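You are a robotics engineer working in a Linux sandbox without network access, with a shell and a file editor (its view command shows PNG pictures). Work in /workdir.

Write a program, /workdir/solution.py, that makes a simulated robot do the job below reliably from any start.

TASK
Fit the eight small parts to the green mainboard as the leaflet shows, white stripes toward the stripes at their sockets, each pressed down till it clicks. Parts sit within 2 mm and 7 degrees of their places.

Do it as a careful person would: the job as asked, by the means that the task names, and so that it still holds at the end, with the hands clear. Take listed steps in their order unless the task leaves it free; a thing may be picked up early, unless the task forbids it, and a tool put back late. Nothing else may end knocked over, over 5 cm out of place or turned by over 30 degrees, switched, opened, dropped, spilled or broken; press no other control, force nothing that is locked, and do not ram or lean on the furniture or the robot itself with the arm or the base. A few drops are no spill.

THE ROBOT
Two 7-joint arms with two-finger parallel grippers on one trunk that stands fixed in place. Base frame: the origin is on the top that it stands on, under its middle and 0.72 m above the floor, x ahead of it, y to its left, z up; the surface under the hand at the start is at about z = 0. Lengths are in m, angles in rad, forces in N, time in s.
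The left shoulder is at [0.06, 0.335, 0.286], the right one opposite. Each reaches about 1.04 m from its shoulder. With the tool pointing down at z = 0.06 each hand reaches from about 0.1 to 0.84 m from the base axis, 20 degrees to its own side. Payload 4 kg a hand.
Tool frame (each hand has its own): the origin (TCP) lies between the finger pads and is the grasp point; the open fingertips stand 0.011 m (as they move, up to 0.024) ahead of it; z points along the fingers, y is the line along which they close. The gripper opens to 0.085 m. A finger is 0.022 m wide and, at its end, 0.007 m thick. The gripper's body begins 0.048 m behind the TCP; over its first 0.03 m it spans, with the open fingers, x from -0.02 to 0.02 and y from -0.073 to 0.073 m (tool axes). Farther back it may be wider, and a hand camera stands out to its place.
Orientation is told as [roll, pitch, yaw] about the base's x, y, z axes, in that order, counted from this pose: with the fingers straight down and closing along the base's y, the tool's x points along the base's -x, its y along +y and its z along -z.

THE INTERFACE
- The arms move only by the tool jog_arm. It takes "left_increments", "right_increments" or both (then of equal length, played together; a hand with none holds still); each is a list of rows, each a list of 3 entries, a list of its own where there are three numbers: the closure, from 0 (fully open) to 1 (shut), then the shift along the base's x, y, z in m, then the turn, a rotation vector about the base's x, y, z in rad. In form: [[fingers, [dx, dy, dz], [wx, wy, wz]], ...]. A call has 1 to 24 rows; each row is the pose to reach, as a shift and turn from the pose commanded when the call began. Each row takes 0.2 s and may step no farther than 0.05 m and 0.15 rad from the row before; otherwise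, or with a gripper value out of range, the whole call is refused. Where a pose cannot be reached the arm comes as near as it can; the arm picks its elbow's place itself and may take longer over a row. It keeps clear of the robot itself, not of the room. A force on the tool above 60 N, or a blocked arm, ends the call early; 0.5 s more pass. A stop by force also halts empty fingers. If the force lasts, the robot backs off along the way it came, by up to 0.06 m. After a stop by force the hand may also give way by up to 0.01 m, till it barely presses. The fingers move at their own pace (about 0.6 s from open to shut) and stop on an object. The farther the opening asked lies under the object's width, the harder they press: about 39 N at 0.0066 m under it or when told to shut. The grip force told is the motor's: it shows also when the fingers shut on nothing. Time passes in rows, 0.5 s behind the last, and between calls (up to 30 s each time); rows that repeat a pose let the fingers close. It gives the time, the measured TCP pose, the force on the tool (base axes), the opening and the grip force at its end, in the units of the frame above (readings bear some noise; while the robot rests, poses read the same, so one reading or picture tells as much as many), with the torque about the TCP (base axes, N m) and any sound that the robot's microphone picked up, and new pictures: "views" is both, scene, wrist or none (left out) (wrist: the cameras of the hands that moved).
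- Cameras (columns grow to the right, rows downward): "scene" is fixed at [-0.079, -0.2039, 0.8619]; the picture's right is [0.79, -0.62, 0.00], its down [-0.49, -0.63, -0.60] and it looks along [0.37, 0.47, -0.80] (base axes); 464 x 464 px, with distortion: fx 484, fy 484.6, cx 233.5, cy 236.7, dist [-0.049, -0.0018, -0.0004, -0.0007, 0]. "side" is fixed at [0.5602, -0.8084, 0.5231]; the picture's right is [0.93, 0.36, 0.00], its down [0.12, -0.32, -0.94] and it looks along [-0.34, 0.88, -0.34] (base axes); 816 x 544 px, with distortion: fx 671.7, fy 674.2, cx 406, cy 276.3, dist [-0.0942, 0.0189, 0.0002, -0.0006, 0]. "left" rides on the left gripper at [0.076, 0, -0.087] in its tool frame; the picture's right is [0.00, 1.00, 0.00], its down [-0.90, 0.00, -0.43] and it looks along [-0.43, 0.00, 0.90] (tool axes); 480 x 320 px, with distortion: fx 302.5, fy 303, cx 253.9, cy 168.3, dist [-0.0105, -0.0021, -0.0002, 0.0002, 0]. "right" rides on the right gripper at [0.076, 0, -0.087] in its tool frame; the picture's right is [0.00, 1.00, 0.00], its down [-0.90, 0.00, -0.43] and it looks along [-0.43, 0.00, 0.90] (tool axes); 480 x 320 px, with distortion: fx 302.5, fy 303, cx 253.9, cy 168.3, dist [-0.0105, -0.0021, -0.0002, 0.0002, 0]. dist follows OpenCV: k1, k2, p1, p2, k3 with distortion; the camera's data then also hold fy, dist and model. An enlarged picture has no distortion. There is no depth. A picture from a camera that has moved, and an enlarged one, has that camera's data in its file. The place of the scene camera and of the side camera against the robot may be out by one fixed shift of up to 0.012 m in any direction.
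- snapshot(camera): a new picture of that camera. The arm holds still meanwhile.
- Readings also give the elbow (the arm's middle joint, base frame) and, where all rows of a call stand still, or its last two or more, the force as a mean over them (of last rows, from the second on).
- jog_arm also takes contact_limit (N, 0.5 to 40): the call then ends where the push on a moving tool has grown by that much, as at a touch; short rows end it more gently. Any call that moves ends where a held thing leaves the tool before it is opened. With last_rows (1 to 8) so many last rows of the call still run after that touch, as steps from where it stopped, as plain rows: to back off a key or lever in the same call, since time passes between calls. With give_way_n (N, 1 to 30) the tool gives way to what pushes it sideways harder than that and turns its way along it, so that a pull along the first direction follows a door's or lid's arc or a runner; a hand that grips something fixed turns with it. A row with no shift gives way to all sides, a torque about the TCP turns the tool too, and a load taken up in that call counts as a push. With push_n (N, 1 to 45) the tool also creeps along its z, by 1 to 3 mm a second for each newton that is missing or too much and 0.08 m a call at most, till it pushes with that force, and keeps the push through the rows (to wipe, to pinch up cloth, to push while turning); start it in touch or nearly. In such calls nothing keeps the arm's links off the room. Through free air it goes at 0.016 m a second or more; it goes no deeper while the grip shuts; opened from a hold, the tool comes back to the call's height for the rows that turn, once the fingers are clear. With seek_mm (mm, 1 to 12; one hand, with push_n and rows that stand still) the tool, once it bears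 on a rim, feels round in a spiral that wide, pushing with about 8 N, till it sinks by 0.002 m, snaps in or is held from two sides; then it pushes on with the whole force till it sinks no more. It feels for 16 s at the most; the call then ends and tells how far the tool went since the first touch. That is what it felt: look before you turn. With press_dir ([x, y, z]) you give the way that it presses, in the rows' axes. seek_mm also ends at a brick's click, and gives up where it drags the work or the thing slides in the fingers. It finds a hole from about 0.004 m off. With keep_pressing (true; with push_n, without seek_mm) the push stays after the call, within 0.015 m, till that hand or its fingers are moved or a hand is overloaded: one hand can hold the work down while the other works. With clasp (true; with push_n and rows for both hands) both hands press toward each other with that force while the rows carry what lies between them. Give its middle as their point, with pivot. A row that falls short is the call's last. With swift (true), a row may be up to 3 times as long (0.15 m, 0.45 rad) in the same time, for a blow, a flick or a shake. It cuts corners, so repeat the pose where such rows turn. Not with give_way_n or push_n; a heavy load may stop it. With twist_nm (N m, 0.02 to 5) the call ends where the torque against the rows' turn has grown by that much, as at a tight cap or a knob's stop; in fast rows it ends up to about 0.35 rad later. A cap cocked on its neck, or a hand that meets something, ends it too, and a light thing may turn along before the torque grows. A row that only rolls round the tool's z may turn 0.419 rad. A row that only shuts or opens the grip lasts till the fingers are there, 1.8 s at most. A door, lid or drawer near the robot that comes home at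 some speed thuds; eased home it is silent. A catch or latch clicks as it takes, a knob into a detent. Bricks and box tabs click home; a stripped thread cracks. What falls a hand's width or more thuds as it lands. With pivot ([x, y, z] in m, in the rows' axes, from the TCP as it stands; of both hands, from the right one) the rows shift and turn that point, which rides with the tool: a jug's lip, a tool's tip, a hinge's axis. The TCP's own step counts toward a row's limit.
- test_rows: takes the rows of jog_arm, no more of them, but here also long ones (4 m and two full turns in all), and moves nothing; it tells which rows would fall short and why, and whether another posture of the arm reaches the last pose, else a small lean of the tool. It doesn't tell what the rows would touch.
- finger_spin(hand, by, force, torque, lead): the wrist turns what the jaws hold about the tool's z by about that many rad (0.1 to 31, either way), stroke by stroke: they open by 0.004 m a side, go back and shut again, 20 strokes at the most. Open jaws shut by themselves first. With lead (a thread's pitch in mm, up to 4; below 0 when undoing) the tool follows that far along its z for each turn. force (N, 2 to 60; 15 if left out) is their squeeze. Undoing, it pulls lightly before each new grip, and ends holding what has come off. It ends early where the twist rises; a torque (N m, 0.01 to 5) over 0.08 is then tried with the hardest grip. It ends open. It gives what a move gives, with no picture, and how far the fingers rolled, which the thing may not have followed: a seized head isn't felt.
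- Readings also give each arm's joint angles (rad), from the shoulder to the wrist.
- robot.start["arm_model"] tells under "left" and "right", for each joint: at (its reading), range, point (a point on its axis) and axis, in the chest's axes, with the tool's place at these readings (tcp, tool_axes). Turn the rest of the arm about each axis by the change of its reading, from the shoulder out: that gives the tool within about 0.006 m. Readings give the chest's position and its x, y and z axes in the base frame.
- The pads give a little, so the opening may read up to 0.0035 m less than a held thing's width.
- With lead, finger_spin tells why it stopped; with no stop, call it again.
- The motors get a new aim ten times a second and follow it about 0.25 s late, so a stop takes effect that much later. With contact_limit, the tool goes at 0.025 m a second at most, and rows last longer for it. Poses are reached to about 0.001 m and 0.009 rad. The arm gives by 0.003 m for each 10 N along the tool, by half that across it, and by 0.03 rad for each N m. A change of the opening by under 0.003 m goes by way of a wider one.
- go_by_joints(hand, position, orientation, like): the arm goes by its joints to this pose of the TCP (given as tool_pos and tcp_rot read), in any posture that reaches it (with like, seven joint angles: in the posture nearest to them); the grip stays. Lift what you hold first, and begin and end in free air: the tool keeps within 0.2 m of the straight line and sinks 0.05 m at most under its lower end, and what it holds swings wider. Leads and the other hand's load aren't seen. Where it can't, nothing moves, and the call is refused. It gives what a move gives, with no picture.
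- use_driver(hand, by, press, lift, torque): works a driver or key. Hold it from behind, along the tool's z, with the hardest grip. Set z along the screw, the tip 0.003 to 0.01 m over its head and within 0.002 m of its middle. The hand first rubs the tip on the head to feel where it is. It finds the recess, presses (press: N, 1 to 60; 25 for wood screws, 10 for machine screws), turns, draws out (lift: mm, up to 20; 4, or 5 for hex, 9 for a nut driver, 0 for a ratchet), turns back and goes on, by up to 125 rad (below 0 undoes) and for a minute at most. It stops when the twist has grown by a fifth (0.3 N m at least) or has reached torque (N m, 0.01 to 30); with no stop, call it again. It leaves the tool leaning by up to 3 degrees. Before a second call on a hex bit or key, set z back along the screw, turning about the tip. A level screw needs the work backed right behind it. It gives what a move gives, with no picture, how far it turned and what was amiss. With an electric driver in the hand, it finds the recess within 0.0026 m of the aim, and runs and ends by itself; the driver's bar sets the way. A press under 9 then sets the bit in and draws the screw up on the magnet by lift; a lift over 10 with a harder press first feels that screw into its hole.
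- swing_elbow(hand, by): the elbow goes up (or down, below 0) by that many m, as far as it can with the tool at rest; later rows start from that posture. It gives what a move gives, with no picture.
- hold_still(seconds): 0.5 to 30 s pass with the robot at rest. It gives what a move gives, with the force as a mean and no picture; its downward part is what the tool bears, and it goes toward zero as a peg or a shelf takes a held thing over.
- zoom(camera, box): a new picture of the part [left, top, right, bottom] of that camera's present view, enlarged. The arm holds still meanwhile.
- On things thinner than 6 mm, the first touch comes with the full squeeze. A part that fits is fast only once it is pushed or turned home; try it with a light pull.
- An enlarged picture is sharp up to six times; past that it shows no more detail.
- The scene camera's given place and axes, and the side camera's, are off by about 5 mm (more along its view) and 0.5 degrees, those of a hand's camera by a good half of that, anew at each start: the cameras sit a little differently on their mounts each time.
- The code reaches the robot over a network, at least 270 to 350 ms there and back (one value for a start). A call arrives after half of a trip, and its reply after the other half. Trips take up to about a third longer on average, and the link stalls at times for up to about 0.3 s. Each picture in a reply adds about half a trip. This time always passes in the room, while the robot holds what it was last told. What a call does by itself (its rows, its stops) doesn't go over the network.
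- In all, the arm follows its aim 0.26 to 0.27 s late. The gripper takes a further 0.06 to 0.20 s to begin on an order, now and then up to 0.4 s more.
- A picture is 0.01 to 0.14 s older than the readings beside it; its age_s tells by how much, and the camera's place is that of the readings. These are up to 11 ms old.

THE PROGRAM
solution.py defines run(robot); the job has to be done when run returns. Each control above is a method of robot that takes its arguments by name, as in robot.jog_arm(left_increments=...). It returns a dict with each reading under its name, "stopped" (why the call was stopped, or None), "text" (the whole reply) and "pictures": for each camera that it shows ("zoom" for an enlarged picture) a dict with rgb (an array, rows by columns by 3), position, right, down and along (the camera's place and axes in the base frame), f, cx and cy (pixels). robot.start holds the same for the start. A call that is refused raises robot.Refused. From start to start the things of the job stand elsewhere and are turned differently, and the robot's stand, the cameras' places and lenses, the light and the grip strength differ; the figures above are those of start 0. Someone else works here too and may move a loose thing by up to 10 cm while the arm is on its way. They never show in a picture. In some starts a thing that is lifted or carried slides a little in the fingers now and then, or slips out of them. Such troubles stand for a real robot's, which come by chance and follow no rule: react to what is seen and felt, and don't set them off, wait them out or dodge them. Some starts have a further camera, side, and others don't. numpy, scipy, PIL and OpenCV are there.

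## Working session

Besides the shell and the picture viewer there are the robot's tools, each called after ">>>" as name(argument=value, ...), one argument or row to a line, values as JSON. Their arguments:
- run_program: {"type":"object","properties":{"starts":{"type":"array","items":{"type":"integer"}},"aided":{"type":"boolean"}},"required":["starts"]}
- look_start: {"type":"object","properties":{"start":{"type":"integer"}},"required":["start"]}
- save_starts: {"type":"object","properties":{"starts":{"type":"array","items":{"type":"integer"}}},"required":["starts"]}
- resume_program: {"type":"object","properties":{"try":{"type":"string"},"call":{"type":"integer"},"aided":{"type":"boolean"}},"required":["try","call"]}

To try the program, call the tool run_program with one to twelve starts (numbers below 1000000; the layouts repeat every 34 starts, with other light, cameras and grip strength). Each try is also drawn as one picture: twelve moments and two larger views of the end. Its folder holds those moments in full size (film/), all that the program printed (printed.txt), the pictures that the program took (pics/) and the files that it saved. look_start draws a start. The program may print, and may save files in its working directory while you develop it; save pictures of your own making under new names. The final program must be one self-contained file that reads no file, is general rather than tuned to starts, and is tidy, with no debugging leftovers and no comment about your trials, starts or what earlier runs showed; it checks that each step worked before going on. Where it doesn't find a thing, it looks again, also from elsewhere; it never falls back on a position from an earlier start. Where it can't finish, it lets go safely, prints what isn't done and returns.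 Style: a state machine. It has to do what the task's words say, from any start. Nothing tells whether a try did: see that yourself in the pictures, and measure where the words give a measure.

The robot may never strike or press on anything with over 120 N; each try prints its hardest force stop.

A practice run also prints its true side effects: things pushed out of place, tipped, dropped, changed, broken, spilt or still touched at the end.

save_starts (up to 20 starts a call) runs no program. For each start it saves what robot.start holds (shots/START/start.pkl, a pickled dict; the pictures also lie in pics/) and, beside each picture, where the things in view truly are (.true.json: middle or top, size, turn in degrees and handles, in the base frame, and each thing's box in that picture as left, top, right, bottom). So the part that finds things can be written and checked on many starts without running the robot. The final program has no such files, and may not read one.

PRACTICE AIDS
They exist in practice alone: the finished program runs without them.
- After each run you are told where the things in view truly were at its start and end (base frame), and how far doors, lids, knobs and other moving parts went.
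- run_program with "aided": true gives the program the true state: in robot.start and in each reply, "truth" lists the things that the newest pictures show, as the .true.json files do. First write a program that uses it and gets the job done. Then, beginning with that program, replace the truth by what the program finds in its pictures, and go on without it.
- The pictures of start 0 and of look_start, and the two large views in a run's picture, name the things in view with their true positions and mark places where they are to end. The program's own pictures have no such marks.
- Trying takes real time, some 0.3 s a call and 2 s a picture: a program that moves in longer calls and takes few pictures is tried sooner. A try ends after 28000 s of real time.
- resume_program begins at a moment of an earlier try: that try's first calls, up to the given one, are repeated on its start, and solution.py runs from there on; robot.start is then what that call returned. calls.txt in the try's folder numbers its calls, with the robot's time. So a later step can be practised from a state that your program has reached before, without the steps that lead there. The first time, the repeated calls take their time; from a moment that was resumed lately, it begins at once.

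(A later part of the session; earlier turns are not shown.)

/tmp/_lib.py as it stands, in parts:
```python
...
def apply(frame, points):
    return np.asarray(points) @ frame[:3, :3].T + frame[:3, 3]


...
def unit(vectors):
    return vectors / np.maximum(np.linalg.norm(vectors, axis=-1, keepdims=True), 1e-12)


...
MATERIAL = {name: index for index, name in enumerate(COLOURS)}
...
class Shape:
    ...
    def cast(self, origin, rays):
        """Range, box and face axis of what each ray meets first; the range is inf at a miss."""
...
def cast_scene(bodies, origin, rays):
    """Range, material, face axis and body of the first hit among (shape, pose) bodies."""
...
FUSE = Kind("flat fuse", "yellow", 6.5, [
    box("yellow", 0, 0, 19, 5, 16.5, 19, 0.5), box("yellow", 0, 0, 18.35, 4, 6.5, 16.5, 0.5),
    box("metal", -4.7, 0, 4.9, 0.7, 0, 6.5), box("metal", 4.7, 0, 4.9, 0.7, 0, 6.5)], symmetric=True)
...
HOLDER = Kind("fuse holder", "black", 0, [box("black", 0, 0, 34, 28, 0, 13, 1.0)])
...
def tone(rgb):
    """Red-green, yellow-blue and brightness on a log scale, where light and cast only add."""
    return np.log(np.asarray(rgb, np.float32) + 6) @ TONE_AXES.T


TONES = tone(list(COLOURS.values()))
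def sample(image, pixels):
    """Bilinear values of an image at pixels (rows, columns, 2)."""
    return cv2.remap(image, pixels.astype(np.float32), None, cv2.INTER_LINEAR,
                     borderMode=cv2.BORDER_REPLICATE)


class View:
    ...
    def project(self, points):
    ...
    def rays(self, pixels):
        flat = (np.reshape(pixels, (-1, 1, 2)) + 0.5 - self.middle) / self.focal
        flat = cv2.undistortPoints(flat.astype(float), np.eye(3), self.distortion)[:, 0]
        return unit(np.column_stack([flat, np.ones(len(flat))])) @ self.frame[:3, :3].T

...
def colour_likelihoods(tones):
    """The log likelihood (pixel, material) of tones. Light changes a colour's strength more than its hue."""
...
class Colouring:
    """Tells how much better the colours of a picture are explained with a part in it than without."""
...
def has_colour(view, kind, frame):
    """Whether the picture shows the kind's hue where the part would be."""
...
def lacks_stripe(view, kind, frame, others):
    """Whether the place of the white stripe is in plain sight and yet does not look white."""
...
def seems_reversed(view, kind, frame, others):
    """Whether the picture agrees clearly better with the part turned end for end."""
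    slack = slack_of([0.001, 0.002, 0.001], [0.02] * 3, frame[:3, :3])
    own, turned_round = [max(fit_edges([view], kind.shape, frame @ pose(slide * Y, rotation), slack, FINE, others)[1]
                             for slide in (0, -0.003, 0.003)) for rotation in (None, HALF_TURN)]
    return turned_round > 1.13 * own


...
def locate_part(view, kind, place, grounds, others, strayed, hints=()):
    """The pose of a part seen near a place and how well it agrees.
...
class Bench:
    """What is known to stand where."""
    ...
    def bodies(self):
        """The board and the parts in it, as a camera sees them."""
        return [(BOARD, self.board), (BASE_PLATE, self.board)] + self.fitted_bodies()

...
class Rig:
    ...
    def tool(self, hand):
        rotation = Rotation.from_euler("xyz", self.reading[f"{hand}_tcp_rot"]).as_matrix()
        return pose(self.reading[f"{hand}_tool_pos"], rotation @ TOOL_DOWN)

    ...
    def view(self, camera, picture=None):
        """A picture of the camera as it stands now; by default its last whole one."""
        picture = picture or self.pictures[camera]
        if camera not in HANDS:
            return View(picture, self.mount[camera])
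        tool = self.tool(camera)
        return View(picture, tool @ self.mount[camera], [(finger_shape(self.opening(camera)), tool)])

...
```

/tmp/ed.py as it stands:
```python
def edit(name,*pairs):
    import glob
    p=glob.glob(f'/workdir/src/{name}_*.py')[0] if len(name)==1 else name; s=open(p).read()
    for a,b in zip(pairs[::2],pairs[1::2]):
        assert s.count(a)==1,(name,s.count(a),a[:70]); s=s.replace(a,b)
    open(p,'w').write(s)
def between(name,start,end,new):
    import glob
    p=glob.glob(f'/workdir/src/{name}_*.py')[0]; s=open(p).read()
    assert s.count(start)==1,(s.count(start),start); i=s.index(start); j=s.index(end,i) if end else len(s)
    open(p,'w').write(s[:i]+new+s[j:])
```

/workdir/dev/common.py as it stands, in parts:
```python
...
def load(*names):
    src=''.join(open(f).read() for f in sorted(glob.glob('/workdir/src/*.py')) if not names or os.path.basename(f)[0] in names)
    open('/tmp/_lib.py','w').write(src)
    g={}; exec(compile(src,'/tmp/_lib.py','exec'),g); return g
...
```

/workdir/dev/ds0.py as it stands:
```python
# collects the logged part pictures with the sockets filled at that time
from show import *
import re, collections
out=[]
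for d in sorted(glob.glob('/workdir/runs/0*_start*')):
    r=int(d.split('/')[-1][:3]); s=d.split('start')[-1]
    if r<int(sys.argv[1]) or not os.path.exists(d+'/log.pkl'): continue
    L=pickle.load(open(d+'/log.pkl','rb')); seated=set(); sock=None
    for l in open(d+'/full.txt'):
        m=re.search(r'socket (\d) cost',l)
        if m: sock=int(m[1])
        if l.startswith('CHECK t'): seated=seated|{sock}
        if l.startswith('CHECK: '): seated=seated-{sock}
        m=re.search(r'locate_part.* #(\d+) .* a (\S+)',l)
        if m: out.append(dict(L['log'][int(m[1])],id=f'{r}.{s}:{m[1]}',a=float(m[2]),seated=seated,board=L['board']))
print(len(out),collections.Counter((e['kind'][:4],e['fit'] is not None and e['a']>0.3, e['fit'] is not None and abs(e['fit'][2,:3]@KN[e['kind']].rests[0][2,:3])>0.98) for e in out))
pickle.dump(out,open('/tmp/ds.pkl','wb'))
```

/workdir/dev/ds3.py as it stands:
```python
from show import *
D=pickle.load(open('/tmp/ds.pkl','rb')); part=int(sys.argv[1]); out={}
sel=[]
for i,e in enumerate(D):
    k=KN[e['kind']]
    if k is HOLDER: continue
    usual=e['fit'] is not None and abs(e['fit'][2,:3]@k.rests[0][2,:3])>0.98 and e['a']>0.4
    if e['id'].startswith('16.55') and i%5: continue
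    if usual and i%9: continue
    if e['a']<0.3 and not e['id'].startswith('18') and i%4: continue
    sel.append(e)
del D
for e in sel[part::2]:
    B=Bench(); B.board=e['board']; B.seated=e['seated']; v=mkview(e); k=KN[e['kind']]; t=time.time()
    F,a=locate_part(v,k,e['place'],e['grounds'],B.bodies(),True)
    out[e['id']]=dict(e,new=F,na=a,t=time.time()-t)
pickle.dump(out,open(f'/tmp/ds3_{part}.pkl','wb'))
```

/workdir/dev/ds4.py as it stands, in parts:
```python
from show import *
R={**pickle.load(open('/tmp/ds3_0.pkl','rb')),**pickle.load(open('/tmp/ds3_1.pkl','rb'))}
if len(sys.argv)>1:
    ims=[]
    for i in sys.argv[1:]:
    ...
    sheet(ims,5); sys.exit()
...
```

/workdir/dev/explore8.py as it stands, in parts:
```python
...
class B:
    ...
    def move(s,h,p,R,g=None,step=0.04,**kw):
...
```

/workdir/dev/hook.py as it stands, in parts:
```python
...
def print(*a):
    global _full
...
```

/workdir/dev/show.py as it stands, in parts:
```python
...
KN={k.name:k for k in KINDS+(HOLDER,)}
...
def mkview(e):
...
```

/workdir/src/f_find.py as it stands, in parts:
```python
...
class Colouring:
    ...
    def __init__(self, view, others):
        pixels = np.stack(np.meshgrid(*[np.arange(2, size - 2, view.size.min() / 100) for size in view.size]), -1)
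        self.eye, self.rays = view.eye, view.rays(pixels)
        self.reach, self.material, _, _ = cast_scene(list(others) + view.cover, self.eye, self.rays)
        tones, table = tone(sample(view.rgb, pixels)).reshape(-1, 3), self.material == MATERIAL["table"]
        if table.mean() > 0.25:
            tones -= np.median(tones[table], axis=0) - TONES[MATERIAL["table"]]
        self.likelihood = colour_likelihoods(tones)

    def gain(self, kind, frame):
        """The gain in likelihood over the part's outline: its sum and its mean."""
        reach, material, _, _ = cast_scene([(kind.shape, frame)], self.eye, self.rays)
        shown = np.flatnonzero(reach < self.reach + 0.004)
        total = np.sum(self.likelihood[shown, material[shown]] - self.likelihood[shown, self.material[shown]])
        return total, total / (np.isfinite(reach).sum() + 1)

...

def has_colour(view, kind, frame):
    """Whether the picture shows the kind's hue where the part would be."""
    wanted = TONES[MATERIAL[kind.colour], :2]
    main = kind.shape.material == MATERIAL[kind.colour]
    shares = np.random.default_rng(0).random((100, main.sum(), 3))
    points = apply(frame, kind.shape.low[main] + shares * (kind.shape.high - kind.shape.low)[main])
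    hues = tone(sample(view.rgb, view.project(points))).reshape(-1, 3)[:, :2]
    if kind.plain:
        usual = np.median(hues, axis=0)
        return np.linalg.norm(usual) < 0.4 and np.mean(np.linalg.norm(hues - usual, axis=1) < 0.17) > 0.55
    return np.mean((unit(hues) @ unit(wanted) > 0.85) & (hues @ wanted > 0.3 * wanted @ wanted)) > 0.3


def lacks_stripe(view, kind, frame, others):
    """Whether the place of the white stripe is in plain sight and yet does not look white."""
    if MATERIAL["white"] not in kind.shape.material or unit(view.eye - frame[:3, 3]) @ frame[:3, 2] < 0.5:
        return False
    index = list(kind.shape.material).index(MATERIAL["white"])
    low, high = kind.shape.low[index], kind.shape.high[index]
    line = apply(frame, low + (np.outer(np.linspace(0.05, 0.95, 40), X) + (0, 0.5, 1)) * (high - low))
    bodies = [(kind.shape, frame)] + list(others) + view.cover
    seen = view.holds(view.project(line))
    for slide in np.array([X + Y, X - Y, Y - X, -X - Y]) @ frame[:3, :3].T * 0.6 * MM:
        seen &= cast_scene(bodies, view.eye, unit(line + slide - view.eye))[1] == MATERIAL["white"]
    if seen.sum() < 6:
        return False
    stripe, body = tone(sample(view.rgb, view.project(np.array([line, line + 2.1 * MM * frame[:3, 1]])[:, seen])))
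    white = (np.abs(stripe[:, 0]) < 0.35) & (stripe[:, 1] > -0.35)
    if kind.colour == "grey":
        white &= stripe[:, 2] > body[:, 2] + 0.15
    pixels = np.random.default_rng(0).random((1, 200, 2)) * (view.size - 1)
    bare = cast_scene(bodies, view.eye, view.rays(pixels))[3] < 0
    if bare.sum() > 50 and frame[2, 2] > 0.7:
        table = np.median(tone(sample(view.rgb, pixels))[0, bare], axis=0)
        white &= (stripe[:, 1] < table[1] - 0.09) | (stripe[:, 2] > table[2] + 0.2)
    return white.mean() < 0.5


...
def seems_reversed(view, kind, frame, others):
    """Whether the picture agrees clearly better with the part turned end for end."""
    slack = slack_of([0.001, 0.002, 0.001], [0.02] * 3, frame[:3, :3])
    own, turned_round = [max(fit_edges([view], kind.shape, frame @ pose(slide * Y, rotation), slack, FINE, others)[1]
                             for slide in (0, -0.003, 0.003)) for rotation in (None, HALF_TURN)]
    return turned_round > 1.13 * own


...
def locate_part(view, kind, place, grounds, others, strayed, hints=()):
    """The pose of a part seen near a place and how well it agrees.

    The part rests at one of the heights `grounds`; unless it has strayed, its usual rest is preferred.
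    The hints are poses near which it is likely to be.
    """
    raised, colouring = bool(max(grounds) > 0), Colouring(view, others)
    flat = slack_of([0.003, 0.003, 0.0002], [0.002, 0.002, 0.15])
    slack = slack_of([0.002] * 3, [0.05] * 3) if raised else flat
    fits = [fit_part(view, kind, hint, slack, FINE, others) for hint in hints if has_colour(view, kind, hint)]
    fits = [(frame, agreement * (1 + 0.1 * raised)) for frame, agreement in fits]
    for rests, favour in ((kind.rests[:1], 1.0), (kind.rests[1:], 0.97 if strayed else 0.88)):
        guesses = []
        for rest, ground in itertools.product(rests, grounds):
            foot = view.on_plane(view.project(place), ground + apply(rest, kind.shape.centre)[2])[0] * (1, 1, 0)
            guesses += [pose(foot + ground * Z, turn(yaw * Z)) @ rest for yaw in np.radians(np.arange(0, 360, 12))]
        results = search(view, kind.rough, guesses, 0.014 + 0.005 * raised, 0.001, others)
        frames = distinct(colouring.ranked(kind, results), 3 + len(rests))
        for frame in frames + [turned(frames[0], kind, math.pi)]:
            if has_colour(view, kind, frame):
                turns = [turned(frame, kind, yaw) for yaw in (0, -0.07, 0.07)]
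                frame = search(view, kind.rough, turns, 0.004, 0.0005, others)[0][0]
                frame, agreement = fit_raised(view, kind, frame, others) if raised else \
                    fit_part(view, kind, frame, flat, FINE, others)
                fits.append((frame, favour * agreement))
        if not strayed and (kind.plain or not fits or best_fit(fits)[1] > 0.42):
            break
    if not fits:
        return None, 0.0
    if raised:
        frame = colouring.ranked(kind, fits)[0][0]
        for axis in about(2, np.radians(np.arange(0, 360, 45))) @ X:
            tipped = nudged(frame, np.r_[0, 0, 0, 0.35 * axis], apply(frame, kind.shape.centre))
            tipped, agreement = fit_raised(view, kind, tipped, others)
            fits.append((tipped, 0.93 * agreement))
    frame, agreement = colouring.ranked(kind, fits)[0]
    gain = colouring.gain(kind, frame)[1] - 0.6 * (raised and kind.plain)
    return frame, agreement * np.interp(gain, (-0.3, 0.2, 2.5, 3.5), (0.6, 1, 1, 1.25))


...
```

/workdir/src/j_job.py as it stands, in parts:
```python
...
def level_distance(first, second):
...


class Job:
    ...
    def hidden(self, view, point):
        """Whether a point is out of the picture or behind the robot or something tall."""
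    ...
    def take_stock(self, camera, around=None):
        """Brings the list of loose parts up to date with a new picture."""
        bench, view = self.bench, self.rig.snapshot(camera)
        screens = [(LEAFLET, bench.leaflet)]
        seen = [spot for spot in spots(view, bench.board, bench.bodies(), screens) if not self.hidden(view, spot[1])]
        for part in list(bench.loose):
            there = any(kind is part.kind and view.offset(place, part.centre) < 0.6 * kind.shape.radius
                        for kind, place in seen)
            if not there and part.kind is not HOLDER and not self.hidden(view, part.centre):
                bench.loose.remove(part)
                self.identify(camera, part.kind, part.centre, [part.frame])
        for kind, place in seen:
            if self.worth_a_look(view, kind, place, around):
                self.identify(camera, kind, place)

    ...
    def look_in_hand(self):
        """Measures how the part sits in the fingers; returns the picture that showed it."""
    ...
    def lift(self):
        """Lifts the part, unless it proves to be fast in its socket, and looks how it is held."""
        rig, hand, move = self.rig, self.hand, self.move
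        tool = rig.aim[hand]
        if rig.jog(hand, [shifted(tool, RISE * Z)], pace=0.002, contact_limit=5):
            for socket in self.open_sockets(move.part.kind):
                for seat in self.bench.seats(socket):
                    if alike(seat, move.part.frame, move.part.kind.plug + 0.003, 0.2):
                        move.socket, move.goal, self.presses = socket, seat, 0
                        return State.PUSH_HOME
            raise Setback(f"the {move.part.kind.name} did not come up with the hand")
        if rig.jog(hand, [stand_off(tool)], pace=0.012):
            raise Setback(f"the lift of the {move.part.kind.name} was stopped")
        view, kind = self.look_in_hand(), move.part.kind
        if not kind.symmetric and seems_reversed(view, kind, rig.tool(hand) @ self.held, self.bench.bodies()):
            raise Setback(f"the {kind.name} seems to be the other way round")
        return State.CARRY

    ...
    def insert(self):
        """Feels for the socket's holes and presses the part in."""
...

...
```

```bash
cd /workdir && export OMP_NUM_THREADS=1 OPENBLAS_NUM_THREADS=1 && cp -r src /tmp/src_019 && python3 - <<'E'
import sys; sys.path.insert(0,'dev'); from ed import *
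edit('j',
'''        """Brings the list of loose parts up to date with a new picture."""''',
'''        """Brings the list of loose parts up to date with a new picture; `around` is a place just examined."""''',
'''            if not there and part.kind is not HOLDER and not self.hidden(view, part.centre):
''','''            examined = around is not None and level_distance(part.centre, around) < 0.015
            if not (there or examined or part.kind is HOLDER or self.hidden(view, part.centre)):
''',
'''        view, kind = self.look_in_hand(), move.part.kind
        if not kind.symmetric and seems_reversed(view, kind, rig.tool(hand) @ self.held, self.bench.bodies()):
''','''        view, kind = self.look_in_hand(), move.part.kind
        if move.socket is not None and seems_reversed(view, kind, rig.tool(hand) @ self.held, self.bench.bodies()):
''')
edit('f',
'''    return turned_round > 1.13 * own''','''    return turned_round > 1.13 * own and not kind.symmetric''',
'''        self.eye, self.rays = view.eye, view.rays(pixels)
        self.reach, self.material, _, _ = cast_scene(list(others) + view.cover, self.eye, self.rays)
        tones, table = tone(sample(view.rgb, pixels)).reshape(-1, 3), self.material == MATERIAL["table"]
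        if table.mean() > 0.25:
            tones -= np.median(tones[table], axis=0) - TONES[MATERIAL["table"]]
        self.likelihood = colour_likelihoods(tones)
''','''        self.view, self.rays = view, view.rays(pixels)
        self.reach, self.material, _, _ = cast_scene(list(others) + view.cover, view.eye, self.rays)
        tones, table = tone(sample(view.rgb, pixels)).reshape(-1, 3), self.material == MATERIAL["table"]
        self.cast = np.median(tones[table], axis=0) - TONES[MATERIAL["table"]] if table.mean() > 0.25 else np.zeros(3)
        self.likelihood = colour_likelihoods(tones - self.cast)

    def shows(self, kind, frame):
        """Whether the picture shows the kind's hue where the part would be."""
        wanted, table = TONES[[MATERIAL[kind.colour], MATERIAL["table"]], :2]
        main = kind.shape.material == MATERIAL[kind.colour]
        shares = np.random.default_rng(0).random((100, main.sum(), 3))
        points = apply(frame, kind.shape.low[main] + shares * (kind.shape.high - kind.shape.low)[main])
        hues = (tone(sample(self.view.rgb, self.view.project(points))) - self.cast).reshape(-1, 3)[:, :2]
        if kind.plain:
            usual = np.median(hues, axis=0)
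            return np.linalg.norm(usual) < 0.4 and np.mean(np.linalg.norm(hues - usual, axis=1) < 0.17) > 0.55
        strong = (hues - table / 2) @ wanted > 0.25 * wanted @ wanted
        return np.mean(strong & (unit(hues) @ unit(wanted) > 0.85)) > 0.3
''',
'cast_scene([(kind.shape, frame)], self.eye, self.rays)','cast_scene([(kind.shape, frame)], self.view.eye, self.rays)',
'for hint in hints if has_colour(view, kind, hint)]','for hint in hints if colouring.shows(kind, hint)]',
'            if has_colour(view, kind, frame):','            if colouring.shows(kind, frame):',
'''    gain = colouring.gain(kind, frame)[1] - 0.6 * (raised and kind.plain)
    return frame, agreement * np.interp(gain, (-0.3, 0.2, 2.5, 3.5), (0.6, 1, 1, 1.25))
''','''    doubtful = raised and kind.plain
    gain = colouring.gain(kind, frame)[1] - 0.6 * doubtful
    return frame, agreement * np.interp(gain, (-0.3, 0.2, 2.5, 3.5), (0.6, 1, 1, 1.25)) * (1 - 0.13 * doubtful)
''')
between('f','def has_colour(','def lacks_stripe(','')
E
awk 'length>120' src/*.py; rm /tmp/ds.pkl /tmp/ds3_*.pkl; python3 dev/ds0.py 19 && sed -i "s/if e\['a'\]<0.3 and not e\['id'\].startswith('18') and i%4: continue/if e['a']<0.3 and (k is RELAY and max(e['grounds'])>0 and i%6 or i%2): continue/; s/if usual and i%9/if usual and i%4/" dev/ds3.py && (timeout 560 python3 dev/ds3.py 0 & timeout 560 python3 dev/ds3.py 1; wait; python3 dev/ds4.py)
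```

```text
570 Counter({('rela', True, np.False_): 87, ('driv', True, np.True_): 67, ('flat', True, np.True_): 65, ('fuse', False, np.True_): 64, ('fuse', True, np.True_): 55, ('rela', False, np.False_): 43, ('moto', True, np.True_): 33, ('rela', True, np.True_): 25, ('proc', True, np.True_): 24, ('powe', True, np.True_): 22, ('rela', False, np.True_): 19, ('driv', True, np.False_): 15, ('moto', True, np.False_): 15, ('driv', False, False): 9, ('flat', False, np.False_): 6, ('proc', True, np.False_): 5, ('powe', False, np.True_): 4, ('moto', False, False): 4, ('powe', False, False): 2, ('powe', True, np.False_): 2, ('flat', True, np.False_): 2, ('moto', False, np.True_): 1, ('proc', False, False): 1})Traceback (most recent call last):
  File "/workdir/dev/ds4.py", line 2, in <module>
    R={**pickle.load(open('/tmp/ds3_0.pkl','rb')),**pickle.load(open('/tmp/ds3_1.pkl','rb'))}
                     ~~~~^^^^^^^^^^^^^^^^^^^^^^^
FileNotFoundError: [Errno 2] No such file or directory: '/tmp/ds3_0.pkl'
```

```bash
cd /workdir && export OMP_NUM_THREADS=1 OPENBLAS_NUM_THREADS=1 && (timeout 2400 python3 dev/ds3.py 0 & timeout 2400 python3 dev/ds3.py 1; wait; python3 dev/ds4.py)
```

```text
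Still running in the background as job /tmp/bash_jobs.1000/a5508c92229e (pid 8767).
```

```bash
cd /workdir && sed -n 75,190p src/d_view.py; cat src/e_search.py src/g_arm.py
```

```text
    def __init__(self, view, shape, frame, others=()):
        self.view = view
        points = apply(frame, shape.points)
        index = np.flatnonzero(view.holds(view.project(points), 4))
        bodies = [(shape, frame)] + list(others) + view.cover
        distance = np.linalg.norm(points[index] - view.eye, axis=1)
        sight = (points[index] - view.eye) / distance[:, None]
        index = index[cast_scene(bodies, view.eye, sight)[0] > distance - 0.4 * MM]
        points, sight = points[index], unit(points[index] - view.eye)
        across = np.cross(shape.tangent[index] @ frame[:3, :3].T, sight)
        lengthwise = np.linalg.norm(across, axis=1)
        across = unit(across)
        gap = max(0.2 * MM, 0.9 * view.pixel_size(apply(frame, shape.centre)))
        sides = [cast_scene(bodies, view.eye, unit(points + side * gap * across - view.eye))
                 for side in (1, -1)]
        (range_a, material_a, face_a, body_a), (range_b, material_b, face_b, body_b) = sides
        leap = np.abs(np.minimum(range_a, 9) - np.minimum(range_b, 9)) > 6 * gap + 1.5 * MM
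        keep = (material_a != material_b) | (face_a != face_b) | leap
        keep &= ((body_a == 0) | (body_b == 0)) & (lengthwise > 0.3)
        contrast = (TONES[material_a] - TONES[material_b]) * (1, 1, 0.7)
        contrast[(material_a == MATERIAL["brass"]) | (material_b == MATERIAL["brass"]), 2] = 0
        strength = np.linalg.norm(contrast, axis=1)
        shiny = (material_a == MATERIAL["metal"]) | (material_b == MATERIAL["metal"])
        certain = (strength > 0.3) & ~shiny
        outward, fillet = shape.outward[index], shape.fillet[shape.owner[index]]
        local_across = across @ frame[:3, :3]
        facing = outward * (sight @ frame[:3, :3])
        rim = (facing.max(1) > 0) & (facing.min(1) < 0)
        side = np.sign(np.sum(outward * local_across, axis=1))[:, None]
        bulge = np.where(rim[:, None], side * local_across, unit(outward))
        self.index = index[keep]
        self.offset = (fillet[:, None] * (bulge - outward))[keep]
        self.points = shape.points[self.index] + self.offset
        self.across = local_across[keep]
        self.contrast = (unit(contrast) * certain[:, None])[keep]
        self.weight = (lengthwise * np.where(certain, 1.0, np.where(rim, 0.4, 0.15)))[keep]

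    def measure(self, frame, reach):
        """Finds each edge within reach: the plane through the eye that holds it, and a weight."""
        view = self.view
        points, across = apply(frame, self.points), self.across @ frame[:3, :3].T
        if not len(points):
            return points, np.zeros(0)
        sight = unit(points - view.eye)
        pixel = view.pixel_size(points.mean(0))
        step = max(0.5 * pixel, reach / 14)
        count = max(int(reach / step), 3) + 3
        offsets = np.arange(-count, count + 1) * step
        centre = view.project(points)
        normal = (view.project(points + MM * across) - centre) / MM
        along = (view.project(points + MM * np.cross(sight, across)) - centre) / MM
        line = centre[:, None] + offsets[:, None] * normal[:, None]
        profile = sum(sample(view.rgb, line + slide * MM * along[:, None]) for slide in (-0.35, 0, 0.35)) / 3
        ahead, behind = profile[:, 4:], profile[:, :-4]
        slope = np.linalg.norm(profile[:, 3:-1] - profile[:, 1:-3] + 0.5 * (ahead - behind), axis=2)
        change = (tone(ahead) - tone(behind)) * (1, 1, 0.7)
        agreement = np.einsum("nkc,nc->nk", unit(change), self.contrast)
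        agreement = np.where(self.contrast.any(1)[:, None], np.clip(0.3 + 1.5 * agreement, 0, 1), 1)
        relative = slope / (np.linalg.norm(ahead + behind, axis=2) / 2 + 40)
        quality = relative ** 2 / (relative ** 2 + 0.13 ** 2) * agreement
        peak = (slope[:, 1:-1] >= slope[:, 2:]) & (slope[:, 1:-1] > slope[:, :-2])
        nearness = np.exp(-0.5 * (offsets[3:-3] / max(0.6 * reach, 1.5 * pixel)) ** 2)
        merit = quality[:, 1:-1] * peak * nearness
        rows, best = np.arange(len(points)), merit.argmax(1) + 1
        before, top, after = (slope[rows, best + k] for k in (-1, 0, 1))
        found = offsets[best + 2] + step * np.clip(0.5 * (after - before) / (2 * top - before - after + 1e-6), -1, 1)
        weight = self.weight * quality[rows, best] * peak[rows, best - 1]
        weight *= np.where(self.contrast.any(1), 1, min(MM / reach, 1) ** 3)
        seen = unit(points + found[:, None] * across - view.eye)
        return unit(across - np.sum(across * seen, axis=1)[:, None] * seen), weight


def fit_edges(views, shape, frame, slack, reaches, others=()):
    """Refines a pose on the edges seen; returns it with the share of edges that agree.

    The columns of `slack` (6 x 6) are the shifts and turns about the shape's centre that the
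    pose may take, each as long as its standard deviation from the guess.
    """
    guess, pivot, state = frame, apply(frame, shape.centre), np.zeros(6)
    agreeing = total = 0.0
    for reach in reaches:
        outlines = [Outline(view, shape, frame, others) for view in views]
        for _ in range(2):
            measured = [outline.measure(frame, reach) for outline in outlines]
            for _ in range(3):
                centre = apply(frame, shape.centre)
                matrix, vector = np.eye(6), -state
                agreeing = total = 0.0
                for outline, (normal, weight) in zip(outlines, measured):
                    points = apply(frame, outline.points)
                    error = np.sum(normal * (points - outline.view.eye), axis=1)
                    pixel = outline.view.pixel_size(centre)
                    scale = max(0.3 * reach, 0.12 * MM, 0.4 * pixel)
                    trust = weight / (1 + (error / scale) ** 2) ** 2 / (2.5 * scale) ** 2
                    rows = np.hstack([normal, np.cross(points - centre, normal)]) @ slack
                    matrix += rows.T @ (rows * trust[:, None])
                    vector -= rows.T @ (error * trust)
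                    agreeing += np.sum(weight * np.exp(-0.5 * (error / max(0.25 * MM, 0.7 * pixel)) ** 2))
                    total += outline.weight.sum()
                state = state + np.linalg.solve(matrix, vector)
                frame = nudged(guess, slack @ state, pivot)
    return frame, agreeing / (total + 5)


def slack_of(shifts, turns, axes=np.eye(3)):
    """Slack with these standard deviations (m, rad) along and about the columns of `axes`."""
    slack = np.zeros((6, 6))
    slack[:3, :3], slack[3:, 3:] = axes * shifts, axes * turns
    return slack


# ---------------------------------------------------------------- coarse search


def edge_field(view, blur):
    """Gradients (axis, row, column, tone) of the tones, levelled so that faint and strong edges count alike."""
    tones = tone(cv2.GaussianBlur(view.rgb, (0, 0), blur)) * np.float32([1, 1, 0.7])
    field = np.array([cv2.Sobel(tones, -1, 1, 0), cv2.Sobel(tones, -1, 0, 1)]) * np.float32(blur / 8)
    return field / np.sqrt(np.sum(field ** 2, axis=(0, 3))[..., None] + np.float32(0.05 ** 2))


def search(view, shape, guesses, span, grain, others=()):
    """Slides each guessed pose over its plane; returns (pose, score) pairs, the best first."""
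    pixel = view.pixel_size(apply(guesses[0], shape.centre))
    field = edge_field(view, max(grain / pixel, 1.0))
    steps = np.arange(-span, span + 1e-9, max(0.8 * grain, pixel)) / pixel
    slides = np.stack(np.meshgrid(steps, steps), -1).reshape(-1, 2).astype(np.float32)
    results = []
    for guess in guesses:
        outline = Outline(view, shape, guess, others)
        used = outline.contrast.any(1)
        if not used.any():
            results.append((guess, 0.0))
            continue
        points, weight = apply(guess, outline.points[used]), outline.weight[used]
        pixels = view.project(points)
        normal = unit(view.project(points + MM * outline.across[used] @ guess[:3, :3].T) - pixels)
        pattern = np.float32(outline.contrast[used] * (weight * normal.T)[..., None])
        trials = np.float32(pixels[:, None]) + slides
        scores = sum((sample(field[axis], trials) @ pattern[axis, ..., None]).sum(0)[:, 0] for axis in (0, 1))
        centre = apply(guess, shape.centre)
        before, after = view.on_plane(view.project(centre) + [(0, 0), slides[scores.argmax()]], centre[2])
        results.append((shifted(guess, after - before), float(scores.max() / (weight.sum() + 8))))
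    return sorted(results, key=lambda result: -result[1])


# ---------------------------------------------------------------- arm model

SHOULDER = {"left": np.array([0.06, 0.33, 0.286]), "right": np.array([0.06, -0.33, 0.286])}
SENSE = {"left": np.array([-1, 1, 1, 1, 1, 1, 1]), "right": np.array([1, 1, -1, 1, -1, 1, -1])}
UPPER_ARM, FOREARM, HAND_LENGTH = 0.4208, 0.3144, 0.3095
JOINT_HIGH = np.array([3.054, 2.199, 3.054, 2.531, 3.054, 2.042, 3.054])
JOINT_LOW = np.array([-3.054, -2.199, -3.054, 0.25, -3.054, -2.042, -3.054])
SWIVELS = np.repeat([0.0, -0.3, 0.3, -0.6, 0.6, -0.95, 0.95], 2)
BRANCHES = np.resize([1, -1], len(SWIVELS))
HALF_TURN = np.diag([-1.0, -1.0, 1.0])
TOOL_DOWN = np.diag([-1.0, 1.0, -1.0])
NOMINAL_MOUNT = pose((0.076, 0, -0.087), turn(-0.4451 * Y) @ turn(math.pi / 2 * Z))
FULL_OPENING = 0.085


def about(axis, angles):
    """Rotation matrices about the x (0), y (1) or z (2) axis for an array of angles."""
    out = np.zeros(np.shape(angles) + (3, 3))
    first, second = (axis + 1) % 3, (axis + 2) % 3
    out[..., axis, axis] = 1
    out[..., first, first] = out[..., second, second] = np.cos(angles)
    out[..., second, first] = np.sin(angles)
    out[..., first, second] = -out[..., second, first]
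    return out


def poses(positions, rotations):
    out = np.zeros(np.broadcast_shapes(positions.shape[:-1], rotations.shape[:-2]) + (4, 4))
    out[..., :3, :3], out[..., :3, 3], out[..., 3, 3] = rotations, positions, 1
    return out


def forward(hand, joints):
    """Elbow, wrist and tool pose for joint angles (..., 7)."""
    q = np.moveaxis(joints * SENSE[hand], -1, 0)
    upper = about(2, q[0]) @ about(1, q[1])
    lower = upper @ about(2, q[2]) @ about(1, q[3])
    tool = lower @ about(2, q[4]) @ about(1, q[5]) @ about(2, q[6]) @ HALF_TURN
    elbow = SHOULDER[hand] + UPPER_ARM * upper[..., 2]
    wrist = elbow + FOREARM * lower[..., 2]
    return elbow, wrist, poses(wrist + HAND_LENGTH * tool[..., 2], tool)


def postures(hand, tools):
    """Joint angles (..., posture, 7) for tool poses, over all elbow swivels and wrist branches."""
    rotation = tools[..., None, :3, :3]
    span = tools[..., None, :3, 3] - HAND_LENGTH * rotation[..., 2] - SHOULDER[hand]
    length = np.linalg.norm(span, axis=-1, keepdims=True)
    along = span / length
    up = unit(Z - along[..., 2:] * along)
    foot = (length ** 2 + UPPER_ARM ** 2 - FOREARM ** 2) / (2 * length)
    outward = np.cos(SWIVELS)[:, None] * up + np.sin(SWIVELS)[:, None] * np.cross(along, up)
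    upper = unit(foot * along + np.sqrt(np.maximum(UPPER_ARM ** 2 - foot ** 2, 0)) * outward)
    lower = unit(span - UPPER_ARM * upper)
    ahead = np.where(np.sum(upper[..., :2] * along[..., :2], axis=-1) < 0, -1, 1)
    q1, q2 = np.arctan2(ahead * upper[..., 1], ahead * upper[..., 0]), ahead * np.arccos(upper[..., 2])
    frame = about(2, q1) @ about(1, q2)
    bent = np.einsum("...ij,...i->...j", frame, lower)
    q3, q4 = np.arctan2(bent[..., 1], bent[..., 0]), np.arccos(np.clip(bent[..., 2], -1, 1))
    rest = np.swapaxes(frame @ about(2, q3) @ about(1, q4), -1, -2) @ rotation @ HALF_TURN
    q5 = np.arctan2(BRANCHES * rest[..., 1, 2], BRANCHES * rest[..., 0, 2])
    q6 = BRANCHES * np.arccos(np.clip(rest[..., 2, 2], -1, 1))
    q7 = np.arctan2(BRANCHES * rest[..., 2, 1], -BRANCHES * rest[..., 2, 0])
    q4 = np.where(length[..., 0] < UPPER_ARM - FOREARM + 0.01, math.pi, q4)
    return np.stack([q1, q2, q3, q4, q5, q6, q7], -1) * SENSE[hand]


def joint_room(joints):
    return np.minimum(JOINT_HIGH - joints, joints - JOINT_LOW).min(-1)


def tip_reach(opening):
    """How far the fingertips stand ahead of the TCP; they swing forward as they shut."""
    return math.sqrt(0.0575 ** 2 - (opening / 2 - 0.0057) ** 2) - 0.0331


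@functools.lru_cache(maxsize=200)
def hand_balls(opening, spread=0.0):
    """Balls (x, y, z, radius) that cover the hand, with a margin that grows away from the tips.

    The fingers are covered from this opening to one that is wider by `spread`.
    """
    balls = [(0, 0, -78, 30), (0, 0, -115, 48), (81, 0, -98, 27), (52, 0, -112, 25), (-48, 0, -120, 34),
             (0, 0, -165, 54), (52, 24, -168, 36), (52, -24, -168, 36), (0, 0, -215, 54), (0, 0, -262, 56)]
    for width in {opening, opening + spread}:
        pad, tip = width / 2 / MM, tip_reach(width) / MM
        for side in (-1, 1):
            balls += [(x, side * (pad + out), tip - 2, 2) for x in (-9, 0, 9) for out in (2, 5)]
            balls += [(x, side * (pad + 6.7), tip - back, 6.7) for x in (-4.5, 4.5) for back in (14, 26)]
            balls += [(0, side * (pad + 14), tip - 46, 21), (0, side * (44 + pad / 4), -68, 25)]
    return np.array(balls) * MM


def load_balls(kind, held):
    """Balls that cover a part held at this pose in the tool frame."""
    low, high = kind.shape.bounds
    radius = kind.shape.size.min() / 4 + MM
    spans = [np.linspace(a + radius - MM, b - radius + MM, 2 + (b - a > 5 * radius)) for a, b in zip(low, high)]
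    centres = apply(held, list(itertools.product(*spans)))
    return np.column_stack([centres, np.full(len(centres), radius)])


def arm_balls(hand, elbow, wrist):
    """Centres (..., n, 3) and radii of balls along the upper arm and the forearm."""
    upper, lower = np.linspace(0.45, 1, 4)[:, None], np.linspace(0.2, 1, 5)[:, None]
    elbow, wrist = elbow[..., None, :], wrist[..., None, :]
    centres = np.concatenate([SHOULDER[hand] + upper * (elbow - SHOULDER[hand]), elbow + lower * (wrist - elbow)], -2)
    return centres, np.array([0.06, 0.06, 0.062, 0.072, 0.062, 0.058, 0.056, 0.056, 0.06])


def carried(tools, balls):
    """Centres (..., n, 3) of balls that ride with the tool."""
    return balls[:, :3] @ np.swapaxes(tools[..., :3, :3], -1, -2) + tools[..., None, :3, 3]


# ---------------------------------------------------------------- clearance


def block(frame, low, high, rounding=0.0):
    """An obstacle: the box from low to high in a frame, grown by `rounding`."""
    low, high = np.array(low, float), np.array(high, float)
    return inverse(frame @ pose((low + high) / 2)), (high - low) / 2, rounding


def capsule(start, end, radius):
    line = np.subtract(end, start)
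    rotation = Rotation.align_vectors([line], [Z])[0].as_matrix()
    return block(pose(start, rotation), (0, 0, 0), (0, 0, np.linalg.norm(line)), radius)


def gap(centres, radii, blocks):
    """Least distance from a set of balls (..., n, 3) to any of the blocks."""
    flat = np.ascontiguousarray(centres.reshape(-1, 3).T)
    nearest = np.full(flat.shape[1], 1.0)
    low, high = flat.min(1), flat.max(1)
    middle, reach = (low + high) / 2, np.linalg.norm(high - low) / 2 + 0.15
    for frame, half, rounding in blocks:
        if np.linalg.norm(np.maximum(np.abs(apply(frame, middle)) - half, 0)) < reach + rounding:
            beyond = np.abs(frame[:3, :3] @ flat + frame[:3, 3:]) - half[:, None]
            outside = np.maximum(beyond, 0)
            distance = np.sqrt(np.einsum("cn,cn->n", outside, outside)) + np.minimum(beyond.max(0), 0)
            nearest = np.minimum(nearest, distance - rounding)
    return (nearest.reshape(centres.shape[:-1]) - radii).min(-1)


def own_gap(hand, elbow, centres, radii):
    """Least distance from the hand's balls to its own upper arm."""
    line = (elbow - SHOULDER[hand])[..., None, :]
    offset = centres - SHOULDER[hand]
    share = np.clip(np.sum(offset * line, axis=-1, keepdims=True) / UPPER_ARM ** 2, 0, 1)
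    return (np.linalg.norm(offset - share * line, axis=-1) - radii - 0.052).min(-1)


def robot_blocks():
    """The table top, the parts of the robot that never move, and a wall that keeps the arms before its mast."""
    blocks = [TABLE, capsule((0, 0, 0), (0, 0, 0.045), 0.054),
              block(pose(), (-0.1, -0.03, 0.08), (0.068, 0.03, 0.116), 0.003),
              capsule((0, 0, 0.12), (-0.16, 0, 0.9), 0.03), capsule((-0.1, -0.05, 0.97), (-0.1, 0.05, 0.97), 0.1),
              block(pose(), (-1, -0.005, 0), (-0.13, 0.005, 1))]
    for shoulder in SHOULDER.values():
        blocks += [capsule(shoulder * (1, 1, 0), shoulder, 0.048), capsule(shoulder - 0.03 * Z, shoulder, 0.066)]
    return blocks


TABLE = block(pose(), (-3, -3, -1), (3, 3, 0))
ROBOT_BLOCKS = robot_blocks()

# The hands stay near the board: behind it, to its left and to its right stand other things.
BEYOND_WORK_SPACE = (((-2, 0.425, 0), (2, 1, 2)), ((-1.5, -2, 0), (-0.455, 0.02, 2)),
                     ((0.3, -0.08, 0), (0.45, 0.1, 0.04)), ((0.44, -0.15, 0), (1, 0.2, 0.14)),
                     ((0.31, 0.215, 0), (1, 0.43, 0.14)), ((0.31, 0.28, 0), (1, 0.43, 0.275)))


def arm_blocks(hand, joints):
    elbow, wrist, tool = forward(hand, joints)
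    return [capsule(SHOULDER[hand], elbow, 0.07), capsule(elbow, wrist, 0.065),
            capsule(wrist, apply(tool, -0.15 * Z), 0.06), block(tool, (-0.06, -0.07, -0.19), (0.09, 0.07, 0.02), 0.01)]
```

```bash
cat /tmp/bash_jobs.1000/a5508c92229e/stdout /tmp/bash_jobs.1000/a5508c92229e/stderr
```

```text
219 time 5.8
203 same; 19.10:237 pow 0.00>0.37; 19.10:49 dri 0.56>0.48; 19.10:50 dri 0.49>0.41; 19.10:64 rel 0.33>0.27; 19.11:18 rel 0.23>0.47; 19.11:181 rel 0.32>0.28; 19.14:32 rel 0.55>0.24; 19.14:47 rel 0.16>0.33; 19.14:63 mot 0.00>0.56; 19.15:14 rel 0.24>0.31; 19.15:46 pro 0.31>0.33; 19.17:115 fla 0.29>0.50; 19.17:13 rel 0.22>0.39; 19.21:45 dri 0.08>0.61; 19.21:48 dri 0.07>0.62; 19.7:15 rel 0.21>0.33
```

```bash
cd /workdir && export OMP_NUM_THREADS=1 OPENBLAS_NUM_THREADS=1 && python3 dev/ds4.py 19.10:237 19.10:49 19.10:50 19.10:64 19.11:18 19.14:32 19.14:47 19.14:63 19.15:14 19.15:46 19.17:115 19.17:13 19.21:45 19.7:15
```

```text
(no output)
```

View /workdir/view/a.png

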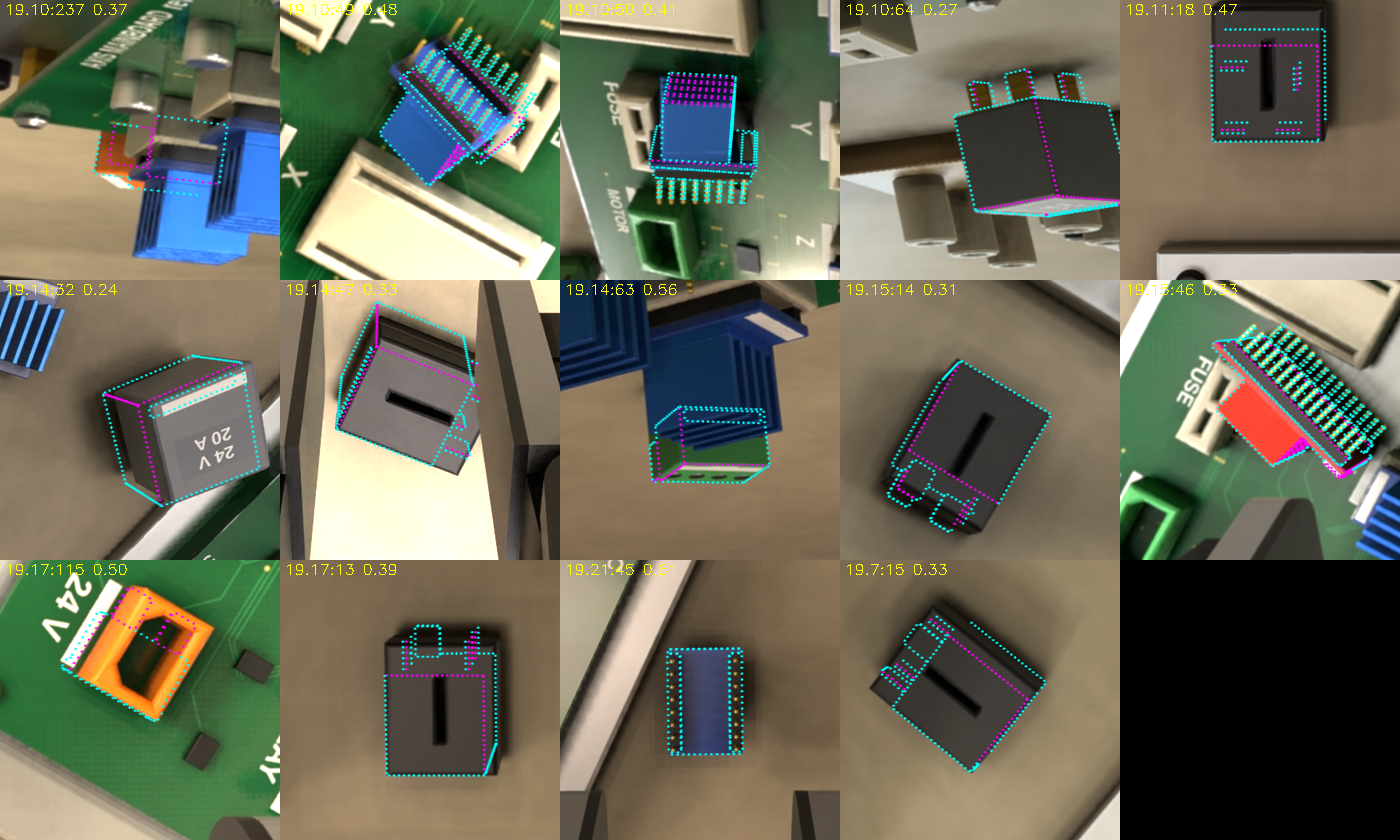

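```bash
cd /workdir && export OMP_NUM_THREADS=1 OPENBLAS_NUM_THREADS=1 && cat > dev/t12.py <<'E'
from show import *
R={**pickle.load(open('/tmp/ds3_0.pkl','rb')),**pickle.load(open('/tmp/ds3_1.pkl','rb'))}
for i in ('19.14:32','19.17:115','19.10:64'):
    e=R[i]; B=Bench(); B.board=e['board']; B.seated=e['seated']; v=mkview(e); k=KN[e['kind']]
    C=Colouring(v,B.bodies()); print(i,e['grounds'],'cast',C.cast.round(2),(C.material==0).mean())
    for F in (e['fit'],e['new']):
        main = k.shape.material == MATERIAL[k.colour]
        shares = np.random.default_rng(0).random((100, main.sum(), 3))
        points = apply(F, k.shape.low[main] + shares * (k.shape.high - k.shape.low)[main])
        hues = tone(sample(v.rgb, v.project(points))).reshape(-1, 3)
        print('  ',C.shows(k,F),np.round(C.gain(k,F),2),np.median(hues,0).round(2),TONES[MATERIAL[k.colour]].round(2),(apply(F,k.shape.centre)*1000).round(1), F[2,:3].round(2))
    for s in (False,True): print('  strayed',s,round(locate_part(v,k,e['place'],e['grounds'],B.bodies(),s)[1],2))
print(TONES[MATERIAL['orange']])
for i,e in R.items():
    if e['kind']=='flat fuse' and e['na']>0.3:
        B=Bench(); B.board=e['board']; B.seated=e['seated']; v=mkview(e); k=FUSE; F=e['new'];C=Colouring(v,B.bodies())
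        main = k.shape.material == MATERIAL[k.colour]
        points = apply(F, k.shape.low[main] + shares[:,:1] * (k.shape.high - k.shape.low)[main])
        hues = tone(sample(v.rgb, v.project(points))).reshape(-1, 3)
        print(i,round(e['na'],2),np.median(hues,0).round(2),C.cast.round(2),np.round(C.gain(k,F)[1],2),max(e['grounds']))
E
python3 dev/t12.py
```

```text
19.14:32 [0.0] cast [ 0.03  0.01 -0.27] 0.7131719883397736
   True [1897.08    1.09] [0.05 0.04 4.77] [-0.02 -0.05  4.57] [338.3 170.   16.5] [0. 0. 1.]
   True [1573.27    0.92] [0.05 0.04 4.75] [-0.02 -0.05  4.57] [340.2 171.8  16.5] [ 0. -0.  1.]
  strayed False 0.24
  strayed True 0.24
19.17:115 [0.018000000000000002, 0.026] cast [0. 0. 0.] 0.06975798250966037
   True [-348.74   -0.57] [0.7  1.43 3.85] [0.17 1.55 4.75] [223.  142.3  35.4] [-0.01  0.02  1.  ]
   True [9.61 0.01] [0.68 1.34 4.19] [0.17 1.55 4.75] [226.6 142.8  15.2] [-0.  1. -0.]
  strayed False 0.5
  strayed True 0.5
19.10:64 [0.0] cast [-0.04 -0.07 -0.08] 0.6714121076537184
   True [-1352.76    -0.7 ] [0.02 0.12 4.06] [-0.02 -0.05  4.57] [ 217.  -191.9   16.6] [-0. -0.  1.]
   True [-1483.23    -0.78] [0.02 0.12 4.05] [-0.02 -0.05  4.57] [ 217.4 -191.3   16.4] [-0.  0.  1.]
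  strayed False 0.27
  strayed True 0.27
[0.642 1.247 4.615]
19.10:234 0.67 [0.26 2.16 4.36] [ 0.04  0.09 -0.23] 1.11 0.0
19.17:109 0.64 [0.28 1.6  4.46] [ 0.07  0.11 -0.37] 1.69 0.0
19.17:138 0.69 [0.29 1.57 4.28] [0.05 0.09 0.06] 0.88 0.0
19.6:8 0.71 [0.24 1.62 4.82] [ 0.05 -0.    0.02] 2.02 0.0
19.7:68 0.56 [0.26 1.49 4.08] [0.01 0.03 0.02] 1.09 0.0
19.7:78 0.49 [0.22 1.43 4.61] [ 0.03  0.08 -0.09] 1.5 0.0
19.10:226 0.68 [0.28 2.19 4.15] [ 0.04  0.08 -0.46] 1.52 0.0
19.11:243 0.58 [0.33 1.3  4.18] [0.06 0.05 0.15] 1.04 0.0
19.15:70 0.65 [0.22 1.93 4.58] [-0.01 -0.   -0.  ] 1.83 0.0
19.17:48 0.57 [0.25 1.75 4.06] [ 0.03  0.06 -0.3 ] 1.56 0.0
19.17:100 0.69 [0.28 2.73 4.07] [ 0.07  0.11 -0.27] 1.1 0.0
19.17:115 0.5 [0.67 1.34 4.16] [0. 0. 0.] 0.01 0.026
19.17:130 0.72 [0.28 2.27 4.37] [ 0.07  0.11 -0.19] 1.58 0.0
19.21:110 0.73 [0.33 2.51 4.19] [ 0.12  0.14 -0.32] 1.69 0.0
19.6:57 0.72 [0.28 2.05 4.58] [0.05 0.01 0.1 ] 1.56 0.0
19.6:72 0.68 [0.26 1.17 4.98] [0.05 0.01 0.09] 2.15 0.0
19.7:77 0.53 [0.26 1.23 4.34] [0.02 0.04 0.1 ] 1.04 0.0
19.7:82 0.52 [0.12 0.65 5.24] [0.02 0.04 0.08] 1.94 0.0
```

```bash
cd /workdir && export OMP_NUM_THREADS=1 OPENBLAS_NUM_THREADS=1 && cat > dev/t12.py <<'E'
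from show import *
R={**pickle.load(open('/tmp/ds3_0.pkl','rb')),**pickle.load(open('/tmp/ds3_1.pkl','rb'))}
rows=[]
for i,e in R.items():
    if e['na']>0.27:
        B=Bench(); B.board=e['board']; B.seated=e['seated']; v=mkview(e); k=KN[e['kind']]; F=e['new'];C=Colouring(v,B.bodies())
        rows.append((k.plain,max(e['grounds'])>0,round(C.gain(k,F)[1],2),i,k.name[:3],round(e['na'],2)))
import itertools
for key,g_ in itertools.groupby(sorted(rows),key=lambda r:r[:2]):
    g_=list(g_); print(key,len(g_),[r[2:] for r in g_[:(30 if key[1] else 12)]])
E
python3 dev/t12.py | sed 's/np.float64//g; s/np.True_/T/g'
```

```text
(False, False) 82 [((0.24), '19.10:237', 'pow', (0.37)), ((0.43), '19.10:55', 'mot', (0.57)), ((0.88), '19.17:138', 'fla', (0.69)), ((0.93), '19.10:39', 'dri', (0.58)), ((1.0), '19.10:62', 'dri', (0.57)), ((1.01), '19.15:83', 'mot', (0.55)), ((1.04), '19.11:243', 'fla', (0.58)), ((1.04), '19.7:77', 'fla', (0.53)), ((1.09), '19.7:68', 'fla', (0.56)), ((1.1), '19.17:100', 'fla', (0.69)), ((1.11), '19.10:234', 'fla', (0.67)), ((1.17), '19.14:63', 'mot', (0.56))]
(False, True) 16 [((0.01), '19.17:115', 'fla', (0.5)), ((0.78), '19.6:90', 'mot', (0.58)), ((0.85), '19.6:86', 'mot', (0.37)), ((0.86), '19.6:92', 'mot', (0.58)), ((1.1), '19.14:60', 'pro', (0.59)), ((1.13), '19.6:93', 'mot', (0.63)), ((1.23), '19.15:47', 'pro', (0.59)), ((1.38), '19.15:46', 'pro', (0.33)), ((1.39), '19.10:254', 'pow', (0.6)), ((1.44), '19.15:49', 'pro', (0.61)), ((1.49), '19.6:85', 'mot', (0.69)), ((1.51), '19.6:88', 'mot', (0.71)), ((1.6), '19.10:49', 'dri', (0.48)), ((1.65), '19.10:50', 'dri', (0.41)), ((1.71), '19.10:53', 'dri', (0.47)), ((1.98), '19.10:253', 'pow', (0.65))]
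(True, False) 98 [((1.19), '19.6:46', 'rel', (0.32)), ((1.25), '19.10:128', 'rel', (0.68)), ((1.25), '19.10:131', 'rel', (0.69)), ((1.26), '19.10:101', 'rel', (0.69)), ((1.26), '19.10:103', 'rel', (0.68)), ((1.26), '19.10:118', 'rel', (0.69)), ((1.26), '19.10:121', 'rel', (0.69)), ((1.26), '19.10:143', 'rel', (0.69)), ((1.26), '19.10:151', 'rel', (0.69)), ((1.26), '19.10:168', 'rel', (0.69)), ((1.26), '19.10:171', 'rel', (0.69)), ((1.26), '19.10:173', 'rel', (0.69))]
(True, True) 2 [((-0.26), '19.11:175', 'rel', (0.3)), ((1.05), '19.11:181', 'rel', (0.28))]
```

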